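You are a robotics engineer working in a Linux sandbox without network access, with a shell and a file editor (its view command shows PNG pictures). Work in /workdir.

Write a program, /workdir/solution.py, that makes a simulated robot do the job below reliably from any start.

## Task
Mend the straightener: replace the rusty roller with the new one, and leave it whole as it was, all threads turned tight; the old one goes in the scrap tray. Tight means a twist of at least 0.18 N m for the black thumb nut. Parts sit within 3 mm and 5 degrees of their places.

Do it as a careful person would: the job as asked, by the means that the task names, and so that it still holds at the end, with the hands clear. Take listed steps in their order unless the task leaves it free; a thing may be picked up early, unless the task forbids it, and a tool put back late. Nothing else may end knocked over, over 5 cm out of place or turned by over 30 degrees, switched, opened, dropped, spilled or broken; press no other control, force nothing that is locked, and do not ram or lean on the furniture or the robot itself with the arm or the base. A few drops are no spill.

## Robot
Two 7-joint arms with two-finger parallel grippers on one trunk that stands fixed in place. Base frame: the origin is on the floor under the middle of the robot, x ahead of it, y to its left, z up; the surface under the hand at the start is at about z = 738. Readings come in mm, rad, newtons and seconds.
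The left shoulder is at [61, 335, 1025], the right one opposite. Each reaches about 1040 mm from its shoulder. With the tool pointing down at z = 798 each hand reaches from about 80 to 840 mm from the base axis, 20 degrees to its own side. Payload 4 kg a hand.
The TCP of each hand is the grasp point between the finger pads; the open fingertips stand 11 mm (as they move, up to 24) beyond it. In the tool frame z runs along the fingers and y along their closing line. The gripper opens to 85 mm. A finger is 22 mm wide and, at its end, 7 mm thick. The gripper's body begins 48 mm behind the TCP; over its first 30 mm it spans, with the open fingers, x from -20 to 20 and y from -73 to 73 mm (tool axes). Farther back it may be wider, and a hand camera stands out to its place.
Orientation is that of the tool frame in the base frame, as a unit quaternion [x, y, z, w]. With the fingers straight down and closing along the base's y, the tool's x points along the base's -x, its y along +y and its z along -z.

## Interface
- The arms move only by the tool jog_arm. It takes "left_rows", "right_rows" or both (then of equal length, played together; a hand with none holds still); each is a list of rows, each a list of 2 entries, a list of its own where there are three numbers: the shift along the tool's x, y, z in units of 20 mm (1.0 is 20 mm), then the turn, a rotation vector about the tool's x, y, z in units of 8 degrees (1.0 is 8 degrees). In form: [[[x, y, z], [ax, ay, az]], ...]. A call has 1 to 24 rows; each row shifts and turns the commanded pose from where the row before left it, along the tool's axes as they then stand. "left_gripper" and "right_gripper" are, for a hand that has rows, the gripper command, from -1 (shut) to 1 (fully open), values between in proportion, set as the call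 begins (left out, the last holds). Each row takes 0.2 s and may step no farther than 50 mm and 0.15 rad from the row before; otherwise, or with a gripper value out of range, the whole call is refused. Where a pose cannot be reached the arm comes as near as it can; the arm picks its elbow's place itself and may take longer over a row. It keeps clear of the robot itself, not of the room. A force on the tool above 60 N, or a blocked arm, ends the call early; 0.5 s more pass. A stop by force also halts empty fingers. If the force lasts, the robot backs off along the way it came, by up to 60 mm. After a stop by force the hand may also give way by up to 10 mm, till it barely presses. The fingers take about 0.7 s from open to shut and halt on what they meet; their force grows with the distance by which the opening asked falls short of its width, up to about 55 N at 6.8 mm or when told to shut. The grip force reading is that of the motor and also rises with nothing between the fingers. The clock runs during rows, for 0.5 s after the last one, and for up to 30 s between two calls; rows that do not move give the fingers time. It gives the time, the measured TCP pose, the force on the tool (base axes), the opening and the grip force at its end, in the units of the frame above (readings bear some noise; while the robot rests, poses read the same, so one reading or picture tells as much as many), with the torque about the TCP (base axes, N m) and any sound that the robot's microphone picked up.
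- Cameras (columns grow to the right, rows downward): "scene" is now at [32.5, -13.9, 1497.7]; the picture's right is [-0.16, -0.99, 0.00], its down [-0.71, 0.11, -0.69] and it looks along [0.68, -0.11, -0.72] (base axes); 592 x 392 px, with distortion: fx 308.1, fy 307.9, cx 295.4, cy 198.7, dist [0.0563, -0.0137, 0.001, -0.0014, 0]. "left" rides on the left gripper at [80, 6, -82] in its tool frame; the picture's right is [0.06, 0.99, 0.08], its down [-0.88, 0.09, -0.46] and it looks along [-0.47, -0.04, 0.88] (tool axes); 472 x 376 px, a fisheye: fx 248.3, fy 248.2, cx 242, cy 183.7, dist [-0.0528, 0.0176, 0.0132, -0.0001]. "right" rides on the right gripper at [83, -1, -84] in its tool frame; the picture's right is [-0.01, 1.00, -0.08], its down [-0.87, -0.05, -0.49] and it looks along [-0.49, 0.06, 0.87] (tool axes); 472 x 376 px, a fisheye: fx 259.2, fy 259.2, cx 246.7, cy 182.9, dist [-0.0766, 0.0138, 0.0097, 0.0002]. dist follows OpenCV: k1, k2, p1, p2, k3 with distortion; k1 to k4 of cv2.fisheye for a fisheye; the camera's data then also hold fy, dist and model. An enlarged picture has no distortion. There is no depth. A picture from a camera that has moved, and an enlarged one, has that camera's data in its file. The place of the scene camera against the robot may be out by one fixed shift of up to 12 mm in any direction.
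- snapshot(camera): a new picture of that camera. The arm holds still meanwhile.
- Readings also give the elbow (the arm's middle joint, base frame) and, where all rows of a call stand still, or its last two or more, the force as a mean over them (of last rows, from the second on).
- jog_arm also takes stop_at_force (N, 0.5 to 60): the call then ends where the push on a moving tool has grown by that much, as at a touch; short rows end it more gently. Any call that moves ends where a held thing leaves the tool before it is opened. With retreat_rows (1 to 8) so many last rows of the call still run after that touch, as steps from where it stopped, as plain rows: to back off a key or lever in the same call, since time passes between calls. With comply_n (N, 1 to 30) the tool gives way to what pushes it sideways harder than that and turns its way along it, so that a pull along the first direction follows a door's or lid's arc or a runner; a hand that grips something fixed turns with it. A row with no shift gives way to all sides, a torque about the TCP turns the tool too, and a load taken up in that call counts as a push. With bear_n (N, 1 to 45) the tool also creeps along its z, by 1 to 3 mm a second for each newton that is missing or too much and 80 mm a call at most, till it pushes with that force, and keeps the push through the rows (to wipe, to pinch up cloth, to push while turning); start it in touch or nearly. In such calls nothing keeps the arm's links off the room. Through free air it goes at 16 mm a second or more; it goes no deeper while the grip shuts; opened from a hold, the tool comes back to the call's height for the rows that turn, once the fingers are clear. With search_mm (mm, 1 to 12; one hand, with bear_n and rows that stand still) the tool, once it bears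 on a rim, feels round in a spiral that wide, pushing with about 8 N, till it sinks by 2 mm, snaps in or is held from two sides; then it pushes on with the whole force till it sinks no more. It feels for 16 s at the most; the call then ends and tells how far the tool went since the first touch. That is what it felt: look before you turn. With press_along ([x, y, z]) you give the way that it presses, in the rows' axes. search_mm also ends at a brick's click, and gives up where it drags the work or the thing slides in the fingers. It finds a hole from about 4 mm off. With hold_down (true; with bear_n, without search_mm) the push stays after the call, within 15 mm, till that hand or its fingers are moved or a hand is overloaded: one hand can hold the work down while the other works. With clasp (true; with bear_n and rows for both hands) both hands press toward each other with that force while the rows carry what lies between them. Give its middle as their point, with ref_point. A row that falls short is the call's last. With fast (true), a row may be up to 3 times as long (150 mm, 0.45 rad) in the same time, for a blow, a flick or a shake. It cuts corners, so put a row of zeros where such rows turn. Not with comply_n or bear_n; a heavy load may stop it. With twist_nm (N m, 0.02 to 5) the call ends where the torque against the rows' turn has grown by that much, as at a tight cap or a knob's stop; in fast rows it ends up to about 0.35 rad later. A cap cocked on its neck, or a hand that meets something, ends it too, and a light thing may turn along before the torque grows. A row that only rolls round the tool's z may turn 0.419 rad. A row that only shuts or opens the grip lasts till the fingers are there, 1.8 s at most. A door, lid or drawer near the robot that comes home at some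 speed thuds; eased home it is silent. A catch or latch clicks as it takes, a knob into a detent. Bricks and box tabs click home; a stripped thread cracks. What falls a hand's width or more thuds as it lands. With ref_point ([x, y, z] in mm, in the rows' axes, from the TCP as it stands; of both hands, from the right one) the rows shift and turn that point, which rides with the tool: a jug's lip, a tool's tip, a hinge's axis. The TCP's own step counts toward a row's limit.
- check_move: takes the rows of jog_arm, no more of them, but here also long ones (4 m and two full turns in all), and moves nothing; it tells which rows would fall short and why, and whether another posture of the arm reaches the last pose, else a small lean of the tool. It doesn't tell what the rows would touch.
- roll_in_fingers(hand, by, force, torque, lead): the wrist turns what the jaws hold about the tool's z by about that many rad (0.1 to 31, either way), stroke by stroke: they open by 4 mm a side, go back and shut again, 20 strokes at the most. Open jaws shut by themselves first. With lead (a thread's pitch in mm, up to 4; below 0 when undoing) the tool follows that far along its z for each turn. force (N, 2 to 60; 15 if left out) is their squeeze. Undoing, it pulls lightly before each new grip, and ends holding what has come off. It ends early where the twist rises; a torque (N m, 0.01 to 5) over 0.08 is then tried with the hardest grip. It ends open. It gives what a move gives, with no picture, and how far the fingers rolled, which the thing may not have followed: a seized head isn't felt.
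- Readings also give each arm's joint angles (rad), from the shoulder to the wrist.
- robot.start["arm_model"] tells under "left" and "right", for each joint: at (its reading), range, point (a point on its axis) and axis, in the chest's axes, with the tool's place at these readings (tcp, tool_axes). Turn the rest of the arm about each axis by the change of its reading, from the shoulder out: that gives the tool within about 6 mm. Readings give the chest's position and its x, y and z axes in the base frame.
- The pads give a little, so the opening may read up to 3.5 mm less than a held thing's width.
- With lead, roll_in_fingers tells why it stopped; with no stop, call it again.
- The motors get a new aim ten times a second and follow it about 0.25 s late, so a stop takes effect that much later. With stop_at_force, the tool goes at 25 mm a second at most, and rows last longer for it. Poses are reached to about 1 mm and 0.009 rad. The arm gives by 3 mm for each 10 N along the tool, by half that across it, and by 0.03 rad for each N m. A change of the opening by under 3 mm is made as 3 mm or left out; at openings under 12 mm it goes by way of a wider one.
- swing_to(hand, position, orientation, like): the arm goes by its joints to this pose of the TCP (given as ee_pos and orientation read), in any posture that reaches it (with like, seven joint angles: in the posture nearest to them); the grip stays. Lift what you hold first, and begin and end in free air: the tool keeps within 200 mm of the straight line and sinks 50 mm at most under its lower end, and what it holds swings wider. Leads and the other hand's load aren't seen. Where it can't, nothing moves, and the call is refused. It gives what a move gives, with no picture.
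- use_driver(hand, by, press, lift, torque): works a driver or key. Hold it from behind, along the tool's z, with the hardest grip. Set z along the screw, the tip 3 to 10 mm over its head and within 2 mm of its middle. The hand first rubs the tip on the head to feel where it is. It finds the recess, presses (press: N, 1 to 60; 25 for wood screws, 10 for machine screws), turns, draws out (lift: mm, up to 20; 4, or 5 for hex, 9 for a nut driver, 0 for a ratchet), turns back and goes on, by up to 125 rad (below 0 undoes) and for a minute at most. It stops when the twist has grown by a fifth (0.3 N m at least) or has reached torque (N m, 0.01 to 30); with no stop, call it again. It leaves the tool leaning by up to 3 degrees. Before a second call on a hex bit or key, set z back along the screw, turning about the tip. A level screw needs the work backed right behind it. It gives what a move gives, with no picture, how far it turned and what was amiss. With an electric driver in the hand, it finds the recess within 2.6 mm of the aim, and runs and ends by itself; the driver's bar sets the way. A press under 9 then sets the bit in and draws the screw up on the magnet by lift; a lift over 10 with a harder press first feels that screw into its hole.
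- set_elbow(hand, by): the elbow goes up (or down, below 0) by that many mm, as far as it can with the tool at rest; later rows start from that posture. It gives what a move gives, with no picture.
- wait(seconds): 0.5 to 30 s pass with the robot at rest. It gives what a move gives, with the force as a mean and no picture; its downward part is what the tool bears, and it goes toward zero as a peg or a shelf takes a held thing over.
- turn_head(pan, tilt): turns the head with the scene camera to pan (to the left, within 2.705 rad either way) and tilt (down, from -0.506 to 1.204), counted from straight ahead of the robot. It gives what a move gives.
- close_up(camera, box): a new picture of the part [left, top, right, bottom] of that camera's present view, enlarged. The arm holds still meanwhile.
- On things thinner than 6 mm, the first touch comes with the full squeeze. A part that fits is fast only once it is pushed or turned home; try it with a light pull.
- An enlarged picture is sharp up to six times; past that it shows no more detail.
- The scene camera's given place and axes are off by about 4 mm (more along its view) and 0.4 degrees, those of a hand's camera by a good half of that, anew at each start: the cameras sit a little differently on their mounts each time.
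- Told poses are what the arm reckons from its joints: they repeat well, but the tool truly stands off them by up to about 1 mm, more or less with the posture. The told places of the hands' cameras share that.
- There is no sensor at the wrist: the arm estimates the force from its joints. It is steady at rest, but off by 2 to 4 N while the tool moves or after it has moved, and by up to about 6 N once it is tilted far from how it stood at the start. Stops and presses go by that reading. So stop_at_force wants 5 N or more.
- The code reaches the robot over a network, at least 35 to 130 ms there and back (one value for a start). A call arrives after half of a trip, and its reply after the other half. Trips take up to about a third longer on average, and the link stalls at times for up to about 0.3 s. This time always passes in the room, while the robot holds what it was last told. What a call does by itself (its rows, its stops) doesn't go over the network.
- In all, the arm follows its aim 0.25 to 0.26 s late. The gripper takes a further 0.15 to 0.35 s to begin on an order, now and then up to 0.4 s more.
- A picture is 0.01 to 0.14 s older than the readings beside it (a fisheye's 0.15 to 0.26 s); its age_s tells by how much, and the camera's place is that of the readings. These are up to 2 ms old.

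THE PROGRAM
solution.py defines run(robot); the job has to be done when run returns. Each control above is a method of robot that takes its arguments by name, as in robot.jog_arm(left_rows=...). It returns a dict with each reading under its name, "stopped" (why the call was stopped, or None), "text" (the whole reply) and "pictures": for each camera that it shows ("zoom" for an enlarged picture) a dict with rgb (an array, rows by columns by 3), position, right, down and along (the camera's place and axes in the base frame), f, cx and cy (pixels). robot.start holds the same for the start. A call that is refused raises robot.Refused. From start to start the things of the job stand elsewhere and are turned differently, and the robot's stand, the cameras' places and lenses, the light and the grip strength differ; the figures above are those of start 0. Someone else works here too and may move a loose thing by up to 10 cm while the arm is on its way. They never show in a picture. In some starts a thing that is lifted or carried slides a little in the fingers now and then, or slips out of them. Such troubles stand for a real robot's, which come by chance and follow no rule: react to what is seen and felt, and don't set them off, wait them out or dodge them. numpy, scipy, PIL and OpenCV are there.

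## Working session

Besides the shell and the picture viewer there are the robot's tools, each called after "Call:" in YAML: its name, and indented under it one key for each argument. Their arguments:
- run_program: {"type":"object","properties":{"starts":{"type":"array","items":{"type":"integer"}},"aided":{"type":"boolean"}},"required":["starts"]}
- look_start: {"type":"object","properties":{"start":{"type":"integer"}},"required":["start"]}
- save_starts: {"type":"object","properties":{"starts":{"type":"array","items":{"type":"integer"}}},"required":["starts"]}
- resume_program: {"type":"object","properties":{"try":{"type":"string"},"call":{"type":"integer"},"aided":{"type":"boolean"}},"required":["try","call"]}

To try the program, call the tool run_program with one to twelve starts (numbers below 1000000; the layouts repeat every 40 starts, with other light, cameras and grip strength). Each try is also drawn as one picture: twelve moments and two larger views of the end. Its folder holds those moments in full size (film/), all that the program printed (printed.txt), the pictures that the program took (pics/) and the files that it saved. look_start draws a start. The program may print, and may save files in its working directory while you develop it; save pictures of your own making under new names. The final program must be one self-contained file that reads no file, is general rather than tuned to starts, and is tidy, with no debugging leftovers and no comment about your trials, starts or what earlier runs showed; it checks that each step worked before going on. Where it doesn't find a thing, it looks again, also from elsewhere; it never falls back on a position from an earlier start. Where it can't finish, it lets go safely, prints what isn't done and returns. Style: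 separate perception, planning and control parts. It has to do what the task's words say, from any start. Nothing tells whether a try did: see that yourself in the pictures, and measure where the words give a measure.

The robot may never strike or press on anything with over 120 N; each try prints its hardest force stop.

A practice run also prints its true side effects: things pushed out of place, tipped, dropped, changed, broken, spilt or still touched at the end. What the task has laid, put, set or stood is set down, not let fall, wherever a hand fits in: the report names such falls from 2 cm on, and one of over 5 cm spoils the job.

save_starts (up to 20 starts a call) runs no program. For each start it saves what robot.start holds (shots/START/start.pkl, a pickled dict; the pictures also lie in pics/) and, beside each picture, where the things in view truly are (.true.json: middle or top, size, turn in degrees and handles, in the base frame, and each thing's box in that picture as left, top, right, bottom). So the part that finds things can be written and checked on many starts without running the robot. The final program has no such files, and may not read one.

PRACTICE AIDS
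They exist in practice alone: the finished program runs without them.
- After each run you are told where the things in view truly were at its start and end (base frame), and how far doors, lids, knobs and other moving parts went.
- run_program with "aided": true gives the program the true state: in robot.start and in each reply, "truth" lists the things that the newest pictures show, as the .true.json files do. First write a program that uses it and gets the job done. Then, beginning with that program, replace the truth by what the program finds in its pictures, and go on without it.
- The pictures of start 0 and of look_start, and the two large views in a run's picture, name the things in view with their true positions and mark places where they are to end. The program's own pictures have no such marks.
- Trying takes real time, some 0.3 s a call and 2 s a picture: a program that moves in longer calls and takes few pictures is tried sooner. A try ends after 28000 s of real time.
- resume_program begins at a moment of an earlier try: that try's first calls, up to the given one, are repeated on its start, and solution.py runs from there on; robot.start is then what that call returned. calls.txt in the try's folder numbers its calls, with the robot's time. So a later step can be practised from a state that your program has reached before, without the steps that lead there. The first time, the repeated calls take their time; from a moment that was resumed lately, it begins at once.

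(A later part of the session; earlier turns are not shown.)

```bash
cd /workdir && sed -n 975,1075p runs/024_start8/log.txt | cut -c1-250
```

```text
    #500 880s jaws 10 w 10.0 0.2 F [ 0.  -0.9 -2. ] Tz 0.04 0.04 
  #501 883s mv [ 275. -360. 1045.] S(0,0) e [-0.7 -0.4  0.9] [0.1 0.1 0.2] F [ 1.7 -2.  -2.3] Tz -0.07 w 10.0  
 > put_on top plate
  > make_ready top plate right [P([ 657.99 -212.88  801.83],-104.65)]
   > locate top plate right
    > inspect right plate P([ 657.99 -212.88  801.83],-104.65) 3
     #502 886s mv [ 620.7 -220.2  906.2] S(11,0) e [ 0.3  1.1 -0.2] [ 0.  -0.3 -0.2] F [ 0.3 -1.8 -1.9] Tz -0.19 w 10.0  
     #504 pic right [153, 46, 353, 247] 
     = find_part view plate [657.99, -212.88, 801.83] 5 -> [] (0.1s)
    > search top plate
     #505 889s mv [ 597.  -227.8 1065. ] S(11,0) e [-0.1  0.1  1.1] [ 0.1  0.4 -0. ] F [ 0.9 -1.  -2.6] Tz -0.19 w 10.0  
     #507 pic right [163, 60, 341, 238] 
     > examine top plate [592.82, -227.91, 786.71]
      #508 891s mv [ 589.2 -142.1 1105. ] S(11,0) e [-0.5  0.4 -0.5] [-0.   0.2  0.2] F [-0.8 -2.7 -1.4] Tz -0.05 w 10.0  
      #510 pic right [239, 97, 354, 212] 
      #511 894s mv [ 621.2 -309.  1105. ] S(11,0) e [ 0.1  0.1 -0.1] [ 0.2 -0.2  0.1] F [ 0.4  1.1 -2.4] Tz -0.02 w 10.0  
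      #513 pic right [150, 92, 266, 207] 
        = crossing_of_sights [[view,[615.92, -178.24, 786.71]],[view,[618.17, -189.6, 786.71]]] -> [612.12, -181.87, 756.47] (0.0s)
        = crossing_of_sights [[view,[591.15, -273.67, 786.71]],[view,[593.41, -285.17, 786.71]]] -> [585.47, -284.41, 756.11] (0.0s)
        = crossing_of_sights [[view,[603.55, -225.96, 786.71]],[view,[605.77, -237.38, 786.71]]] -> [598.8, -233.12, 756.31] (0.0s)
        = crossing_of_sights [[view,[585.01, -195.65, 786.71]],[view,[587.26, -207.11, 786.71]]] -> [578.9, -200.6, 756.22] (0.0s)
        = crossing_of_sights [[view,[572.64, -243.38, 786.71]],[view,[574.91, -254.83, 786.71]]] -> [565.63, -251.85, 756.22] (0.0s)
       = fit_plate [view,view] plate [592.82, -227.91, 786.71] -> [[585.53, -229.68, 751.08],[0.0, 0.0, -1.0],-104.56] (0.3s)
      = fit_part [view,view] plate [592.82, -227.91, 786.71] 746.71 -> [1.00,P([ 585.53 -229.68  746.71],-104.56)] (0.3s)
     = examine  -> [1.00,P([ 585.53 -229.68  746.71],-104.56)] (0.3s)
    > confirm top plate right
     > inspect right plate P([ 585.53 -229.68  746.71],-104.56) 15
      #514 898s mv [ 550.  -236.5  859.2] S(11,0) e [-0.1  0.   0.3] [-0.1  0.1  0. ] F [-1.  -0.2  0. ] Tz -0.02 w 10.0  
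      #516 pic right [143, 38, 359, 253] 
      = find_part view plate [585.53, -229.68, 746.71] 17 -> [P([ 584.25 -229.79  746.71],-104.43)] (0.1s)
     = inspect  -> P([ 584.25 -229.79  746.71],-104.43) (0.1s)
    = confirm  -> True (0.1s)
   > level_stances right top plate [P([ 584.25 -229.79  746.71],-104.43),P([ 657.99 -212.88  801.83],-104.65)] [0,3,6,9,12,16,20,25,30]
   > stand_aside top plate 
    > level_stances right top plate [P([ 351.81 -229.05  746.71],-104.65),P([ 657.99 -212.88  801.83],-104.65)] [0,3,6,9,12,16,20,25,30]
    = level_stances  -> [S(75,0),S(75,0)] (0.0s)
    > level_stances right top plate [P([ 366.81 -154.05  746.71],-104.65),P([ 657.99 -212.88  801.83],-104.65)] [0,3,6,9,12,16,20,25,30]
    = level_stances  -> [S(75,0),S(75,0)] (0.0s)
    > level_stances right top plate [P([411.81 -79.05 746.71],-104.65),P([ 657.99 -212.88  801.83],-104.65)] [0,3,6,9,12,16,20,25,30]
    = level_stances  -> [S(75,0),S(75,0)] (0.0s)
    > level_stances right top plate [P([441.81  -4.05 746.71],-104.65),P([ 657.99 -212.88  801.83],-104.65)] [0,3,6,9,12,16,20,25,30]
    = level_stances  -> [S(75,0),S(75,0)] (0.0s)
    > level_stances right top plate [P([606.81  25.95 746.71],-104.65),P([ 657.99 -212.88  801.83],-104.65)] [0,3,6,9,12,16,20,25,30]
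    = level_stances  -> [S(75,0),S(75,0)] (0.0s)
    = plan_drag right site 859.16 -> [[584.25, -229.79, 757.08],S(11,0),[-43.47, 11.65, 0.0]] (0.1s)
    > drag right [584.25, -229.79, 757.08] S(11,0) [-43.47, 11.65, 0.0]
     > touch right [584.25, -229.79, 757.08] S(11,0)
      #517 901s mv [ 584.3 -229.8  859.2] S(11,0) e [-0.1 -0.6 -0.3] [-0.1 -0.   0. ] F [-0.8 -1.1 -1.4] Tz -0.06 w 0.0  
      #518 902s mv [ 584.3 -229.8  788.1] S(11,0) e [ 0.7 -0.3  0.8] [-0.1  0.1  0. ] F [-1.6  0.3 -0.4] Tz -0.06 w 0.0  [ 0.1  0.8 -0.2  1.5  0.2  0.9 -0.1]
      #520 907s mv [ 584.5 -229.9  738.1] S(11,0) e [-0.   0.2 24.8] [-0.   0.1  0. ] F [-2.3 -2.2  0.1] Tz 0.15 w 0.0 4 (right hand): the force on the tool changed by as much as  
     = touch  -> 756.90 (0.0s)
     #521 912s mv [ 541.  -218.2  762.9] S(11,0) e [  0.3   0.2 -10.2] [-0.1 -0.  -0. ] F [ 2.2 -1.2  5.3] Tz 0.04 w 0.0  
While trying to put the top plate on: the right hand did not get to its goal
 > clear_hands 
  #522 914s jaws 10 w 10.0 0.1 F [-1.4  0.4  0.1] Tz 0.04 -0.12 
  #523 915s mv [ 541.3 -218.   859.2] S(11,0) e [-1.   0.6 -3.4] [ 0.1 -0.5 -0. ] F [ 1.8 -2.3 -3.7] Tz -0.16 w 10.0  [ 0.1  0.6 -0.2  1.6  0.1  0.9 -0.2]
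  #524 917s mv [ 275. -360. 1045.] S(0,0) e [-0.1 -0.5 -0.8] [ 0.1 -0.3 -0.1] F [-0.1 -1.9 -1.7] Tz -0.18 w 10.0  
 > put_on top plate
  > make_ready top plate right [P([ 657.99 -212.88  801.83],-104.65)]
   > locate top plate right
    > confirm top plate right
     > inspect right plate P([ 584.25 -229.79  746.71],-104.43) 15
      #525 920s mv [ 548.7 -236.6  859.2] S(11,0) e [-0.3  0.4 -2.3] [ 0.  -0.2 -0.2] F [-2.3 -1.7 -0.1] Tz 0.12 w 10.0  
      #527 pic right [143, 36, 361, 254] 
      = find_part view plate [584.25, -229.79, 746.71] 17 -> [] (0.1s)
    = confirm  -> False (0.1s)
    > search top plate
     #528 924s mv [ 596.6 -227.4 1065. ] S(11,0) e [ 0.7  0.1 -2.8] [-0.1 -0.2 -0.2] F [-0.4 -2.3  0.7] Tz 0.1 w 10.0  
     #530 pic right [162, 59, 341, 237] 
     #531 927s mv [ 670.8 -383.4 1065. ] S(-5,0) e [ 0.6  0.5 -1.5] [ 0.2 -0.4  0.1] F [-0.3  0.1 -2. ] Tz 0.04 w 10.0  
     #533 pic right [163, 57, 343, 238] 
     #534 931s mv [ 470.8 -363.3 1065. ] S(-5,0) e [ 0.3 -0.   0.3] [-0.1 -0.2  0.3] F [ 0.9  0.7 -1.3] Tz -0.17 w 10.0  
     #536 pic right [162, 58, 342, 237] 
     #537 935s mv [ 619.6  -60.8 1062.3] S(26,10) e [0.2 0.9 0.1] [ 0.1 -0.2 -0.1] F [ 0.  -0.5 -0.8] Tz 0.01 w 10.0  
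     #539 pic right [163, 63, 343, 243] 
     #540 937s mv [ 468.7  -55.2 1065. ] S(34,0) e [-0.5  0.1  0.6] [ 0.1  0.1 -0.3] F [ 2.4  0.2 -1.6] Tz -0.2 w 10.0  
     #542 pic right [163, 58, 342, 237] 
     #543 941s mv [ 716.  -219.4 1062.3] S(10,10) e [ 0.2 -0.1 -1.1] [ 0.4 -0.3 -0.2] F [-1.2 -0.2 -1.2] Tz -0.17 w 10.0  
     #545 pic right [163, 65, 340, 241] 
     #546 945s mv [ 619.5 -594.  1062.3] S(-25,10) e [-0.1  0.3 -0. ] [ 0.4 -0.1 -0.2] F [ 0.2 -0.3 -2. ] Tz -0.03 w 10.0  
     #548 pic right [162, 64, 340, 243] 
     #549 947s mv [ 468.5 -619.6 1065. ] S(-35,0) e [-0.6 -0.   1.6] [-0.   0.3  0.2] F [-1.6 -1.6 -1.9] Tz 0.02 w 10.0  
     #551 pic right [163, 58, 342, 238] 
     #552 951s mv [ 275. -360. 1045.] S(0,0) e [-0.3  0.2 -0.7] [-0.3  0.1 -0.1] F [ 0.7 -1.1 -1.1] Tz -0.02 w 10.0  
     #554 956s mv [ 616.6  197.6 1062.3] S(-13,10) e [ 0.5  1.9 -0.6] [ 0.  -0.2 -0.1] F [ 1.4 -1.2  1.8] Tz -0.04 w 85.3  
     #556 pic left [147, 11, 338, 203] 
     #557 960s mv [ 470.1  183.5 1065. ] S(-20,0) e [ 0.7 -0.2 -0.3] [ 0.1 -0.2 -0.2] F [0.7 0.9 1.5] Tz -0.04 w 85.3  
     #559 pic left [145, 5, 337, 198] 
     #560 963s mv [ 275.  360. 1045.] S(0,0) e [-0.2  0.7 -0.2] [0.1 0.1 0. ] F [ 1.8 -3.1  0.4] Tz 0.02 w 85.3  
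     #561 966s mv [ 585.1 -797.2 1056.7] S(-42,20) e [ 1.2 -0.   1.2] [ 0.1 -0.1 -0. ] F [ 0.2  0.3 -3. ] Tz -0.11 w 10.0  
     #563 pic right [165, 72, 339, 247] 
     #564 969s mv [ 432.6 -828.  1062.3] S(-53,10) e [0.8 0.6 1. ] [-0.   0.4 -0.2] F [ 0.3 -1.8 -1.7] Tz -0.02 w 10.0  
     #566 pic right [163, 66, 341, 243] 
     #567 974s mv [ 275. -360. 1045.] S(0,0) e [-0.3  0.2 -0.5] [-0.2  0.   0. ] F [-0.3 -0.3 -1.9] Tz -0.14 w 10.0  
     #568 978s mv [ 670.6  440.  1065. ] S(10,0) e [-0.2  0.1  1. ] [ 0.  -0.2 -0. ] F [ 2.5 -0.5  0.7] Tz 0.03 w 85.3  
     #570 pic left [145, 4, 337, 197] 
     #571 981s mv [ 470.4  441.  1065. ] S(15,0) e [ 0.8 -0.  -1.2] [ 0.4 -0.1 -0.2] F [ 1.3 -1.7  1.5] Tz 0.14 w 85.3  
     #573 pic left [147, 6, 339, 199] 
While trying to put the top plate on: the top plate is not seen
 > clear_hands 
  #574 984s mv [ 275.  360. 1045.] S(0,0) e [-0.1 -0.7 -1.2] [0.1 0.  0. ] F [ 2.1 -0.6  1. ] Tz 0.02 w 85.3  
```

View /workdir/runs/024_start8/film.png

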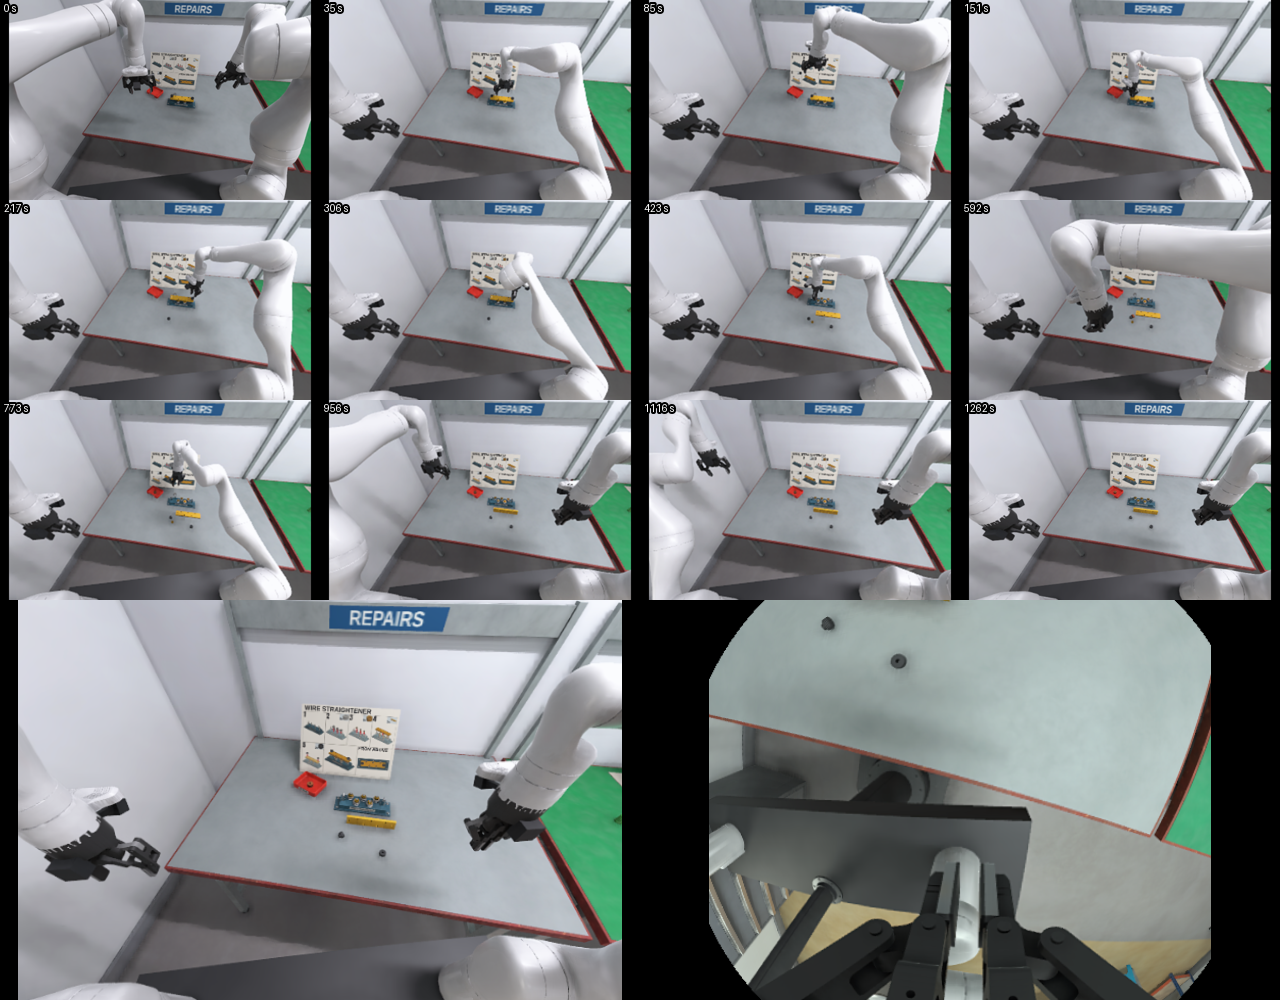

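```bash
cd /workdir && grep -c "> drag" runs/024_start*/log.txt; sed -n 225,330p runs/024_start11/log.txt | cut -c1-250 | grep -v "level_stances\|crossing"
```

```text
runs/024_start0/log.txt:0
runs/024_start1/log.txt:1
runs/024_start10/log.txt:0
runs/024_start11/log.txt:1
runs/024_start2/log.txt:0
runs/024_start3/log.txt:0
runs/024_start4/log.txt:0
runs/024_start5/log.txt:0
runs/024_start6/log.txt:0
runs/024_start7/log.txt:1
runs/024_start8/log.txt:1
runs/024_start9/log.txt:1
     #150 pic right [127, 9, 358, 239] TRUTH ('roller', (535.0, -68.0, 745.0), -106.0, 0) ('roller', (597.0, -37.0, 780.0), -87.0, 0) ('brass spacer', (597.0, -37.0, 793.0), -87.0, 0) ('yellow top plate', (538.0, -16.0, 755.0), -85.0, 174)
     = find_part view plate [609.98, -5.83, 800.23] 5 -> [] (0.1s)
    > search top plate
     #151 305s mv [ 562.9  -28.5 1053.2] S(31,10) e [ 0.7 -0.3 -0.5] [-0.1 -0.1  0.1] F [-1.   0.3  1.6] Tz 0.02 w 10.0  
     #153 pic right [144, 37, 336, 228] 
     > examine top plate [540.79, -17.59, 777.63]
      #154 308s mv [ 505.    60.5 1095.9] S(33,0) e [ 0.3 -0.5  0.4] [ 0.1  0.1 -0.1] F [-0.3  1.1  1.2] Tz 0.04 w 10.0  
      #156 pic right [220, 66, 353, 199] 
      #157 312s mv [ 597.7  -82.  1095.9] S(33,0) e [-0.5 -0.1  0.9] [ 0.1  0.1 -0.1] F [-0.1  1.   0.9] Tz 0.01 w 10.0  
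      #159 pic right [128, 63, 262, 197] 
       = fit_plate [view,view] plate [540.79, -17.59, 777.63] -> [[536.74, -16.76, 754.42],[0.01, -0.11, -0.99],95.09] (0.4s)
      = fit_part [view,view] plate [540.79, -17.59, 777.63] 737.63 -> [1.00,P([536.81 -17.4  748.57],95.09,tilt 6 to 97)] (0.4s)
     = examine  -> [1.00,P([536.81 -17.4  748.57],95.09,tilt 6 to 97)] (0.4s)
    > confirm top plate right
    = confirm  -> False (0.0s)
   > stand_aside top plate 
    = plan_drag right site 861.26 -> [[536.74, -16.76, 762.84],S(33,0),[-31.82, 31.82, 0.0]] (0.2s)
    > drag right [536.74, -16.76, 762.84] S(33,0) [-31.82, 31.82, 0.0]
     > touch right [536.74, -16.76, 762.84] S(33,0)
      #160 317s mv [536.7 -16.8 861.3] S(33,0) e [ 0.4 -0.2  0.3] [0.1 0.1 0.2] F [-0.4  0.3  1.6] Tz 0.12 w 0.0  
      #161 318s mv [536.7 -16.8 793.8] S(33,0) e [0.3 0.8 0.7] [0.1 0.1 0.2] F [-0.7  1.1  1.5] Tz 0.03 w 0.0  [ 0.4  0.9 -0.3  1.3  0.2  1.  -0.2]
      #163 323s mv [536.8 -16.5 743.8] S(33,0) e [-0.   0.6 24.3] [0.1 0.  0.2] F [-1.8  0.8  1.5] Tz 0.03 w 0.0 4 (right hand): the force on the tool changed by as much as  
     = touch  -> 762.10 (0.0s)
     #164 328s mv [505.   15.3 768.1] S(33,0) e [ 4.9 -2.4 -3.3] [-0.5  0.3  0.1] F [ 1.5 -2.8  9.4] Tz -0.03 w 0.0  
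     #165 330s mv [509.9  12.9 861.3] S(33,0) e [-4.2  1.7 -7.3] [0.3 0.  0. ] F [-0.4  1.2  0.4] Tz -0.01 w 0.0  [ 0.5  0.8 -0.3  1.3  0.2  1.1 -0.2]
While trying to take the top plate off: the right hand did not get to its goal
 > clear_hands 
  #166 331s jaws 10 w 10.0 0.1 F [-0.4  1.1  0.6] Tz -0.01 -0.01 
  #167 332s mv [505.7  14.6 861.3] S(33,0) e [ 0.1 -0.4  0.7] [0.4 0.1 0. ] F [-1.   1.   1.3] Tz 0.01 w 10.0  [ 0.5  0.8 -0.3  1.3  0.2  1.1 -0.2]
  #168 335s mv [ 275. -360. 1045.] S(0,0) e [ 0.4 -0.2  0.1] [ 0.  -0.3 -0.1] F [0.8 1.4 0.5] Tz 0.05 w 10.0  
 > take_off top plate
  > make_ready top plate right
   > locate top plate right
    > confirm top plate right
    = confirm  -> False (0.0s)
    > search top plate
     #169 338s mv [ 547.3  -10.5 1055.9] S(33,0) e [ 0.8  0.2 -0.8] [-0.  -0.3 -0.2] F [-0.7  1.1  0.9] Tz 0.1 w 10.0  
     #171 pic right [144, 32, 336, 223] TRUTH ('yellow top plate', (517.0, 7.0, 753.0), -87.0, 174)
     > examine top plate [522.04, 7.04, 777.63]
      #172 341s mv [ 482.1   83.1 1095.9] S(36,0) e [ 1.6 -0.6  1.3] [0.1 0.  0.1] F [-0.3  1.1  0. ] Tz -0.03 w 10.0  
      #174 pic right [220, 67, 352, 198] 
      #175 344s mv [ 582.3  -54.2 1095.9] S(36,0) e [-0.  -0.2  0.2] [0.1 0.  0.1] F [-0.6  0.5  0.8] Tz 0.04 w 10.0  
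      #177 pic right [128, 63, 262, 197] 
       = fit_plate [view,view] plate [522.04, 7.04, 777.63] -> [[516.14, 7.01, 752.52],[0.02, -0.1, -1.0],92.85] (0.4s)
      = fit_part [view,view] plate [522.04, 7.04, 777.63] 737.63 -> [1.00,P([516.24   6.44 746.66],92.85,tilt 6 to 100)] (0.4s)
     = examine  -> [1.00,P([516.24   6.44 746.66],92.85,tilt 6 to 100)] (0.4s)
    > confirm top plate right
    = confirm  -> False (0.0s)
   > stand_aside top plate 
    > take right top plate P([516.24   6.44 746.66],92.85,tilt 6 to 100) S(-87,-5)
     #178 350s mv [516.1   7.  861.3] S(-87,-5) e [0.  1.1 0. ] [-0.2 -0.   0. ] F [-1.1  1.1  1.1] Tz -0.07 w 56.4  
     > reach_round right plate P([516.24   6.44 746.66],92.85,tilt 6 to 100) S(-87,-5)
      #179 351s mv [516.1   7.  783.3] S(-87,-5) e [0.  0.3 0.7] [-0.1 -0.3  0.1] F [-0.7  0.1  1.8] Tz 0.03 w 56.4  [ 0.6  0.8  0.1  1.4 -0.2  0.8 -2. ]
      #180 354s mv [516.1   7.  753.3] S(-87,-5) e [-0.7  0.4 -0. ] [-0.3 -0.1 -0.1] F [-1.   0.1  1.8] Tz -0.02 w 56.4  
     #181 355s jaws 0 w 47.2 90.3 F [-1.4  1.   2. ] Tz -0.02 -0.04 
     > lift right top plate P([515.94   6.73 746.66],92.85,tilt 6 to 100) False
      #182 356s mv [516.1   7.  861.3] S(-87,-5) e [-0.4 -0.  -0.2] [-0.2 -0.   0. ] F [-0.3  1.2 -2.3] Tz 0.01 w 47.2  [ 0.7  0.7  0.1  1.4 -0.2  1.  -2. ]
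    > set_down right P([ 310.58 -104.96  737.63],-86.71) S(93,-11)
     > carry_over right P([ 310.58 -104.96  737.63],-86.71) S(93,-11)
      #184 363s mv [ 310.6 -104.8  861.3] S(93,0) e [-0.3 -0.9  0. ] [0.2 0.  0.2] F [ 0.4  1.  -2.1] Tz -0.13 w 47.2  [ 0.2  0.4 -0.7  2.1  0.4  0.8  0.5]
      #185 364s mv [ 310.6 -104.8  861.3] S(93,-11) e [ 0.9 -0.4 -0.2] [-0.4 -0.   0.1] F [-1.3 -0.3 -2.2] Tz -0.01 w 47.2  
     = carry_over  -> [310.64, -104.84, 744.76] (0.0s)
     #186 369s mv [ 310.6 -104.8  753.5] S(93,-11) e [ 0.1 -0.1  0.2] [0.1 0.1 0. ] F [-0.7  0.  -1.5] Tz -0.08 w 47.2  
     #187 372s mv [ 310.6 -104.8  735.5] S(93,-11) e [ 0.1 -0.3  7.7] [ 0.2 -0.   0. ] F [-2.   0.9 -1.9] Tz 0.07 w 47.2 9 (right hand): the force on the tool changed by as much as  
     > let_go right P([ 310.58 -104.96  737.63],-86.71)
      #188 373s jaws 57 w 58.0 0.0 F [-1.9  1.1  0.8] Tz 0.07 0.07 
      #189 374s mv [ 310.6 -104.8  861.3] S(93,-11) e [0.2 0.3 0.6] [0.1 0.1 0. ] F [-0.4  0.1  0.7] Tz -0.09 w 58.0  [ 0.4  0.5 -0.6  2.   0.5  1.   0.3]
    = set_down  -> True (0.0s)
   > locate top plate right
    > inspect right plate P([609.98  -5.83 800.23],-86.71) 3
     #190 375s mv [ 310.7 -104.8  861.5] S(93,0) e [0.3 0.  0.2] [-0.2 -0.2 -0. ] F [ 0.3  0.8 -0.1] Tz 0.02 w 58.0  [ 0.2  0.4 -0.7  2.1  0.4  0.8  0.5]
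     #191 378s mv [577.2 -25.1 906. ] S(31,0) e [-0.1  0.2 -1.4] [-0.1 -0.3 -0.2] F [0.5 1.  0.6] Tz -0.11 w 58.0  
     #193 pic right [126, 8, 358, 240] 
     = find_part view plate [609.98, -5.83, 800.23] 5 -> [] (0.1s)
    > search top plate
     #194 381s mv [ 320.   -96.5 1055.9] S(42,0) e [0. 0. 0.] [0.  0.  0.2] F [-0.9  0.7 -0.2] Tz 0.04 w 58.0  
     #196 pic right [146, 32, 336, 222] 
     > examine top plate [315.44, -100.21, 777.63]
      #197 383s mv [ 268.   -28.6 1095.9] S(42,0) e [-0.4 -0.3  0.3] [-0.3  0.   0. ] F [-0.2  0.9 -0.2] Tz -0.08 w 58.0  
      #199 pic right [222, 66, 353, 198] 
```

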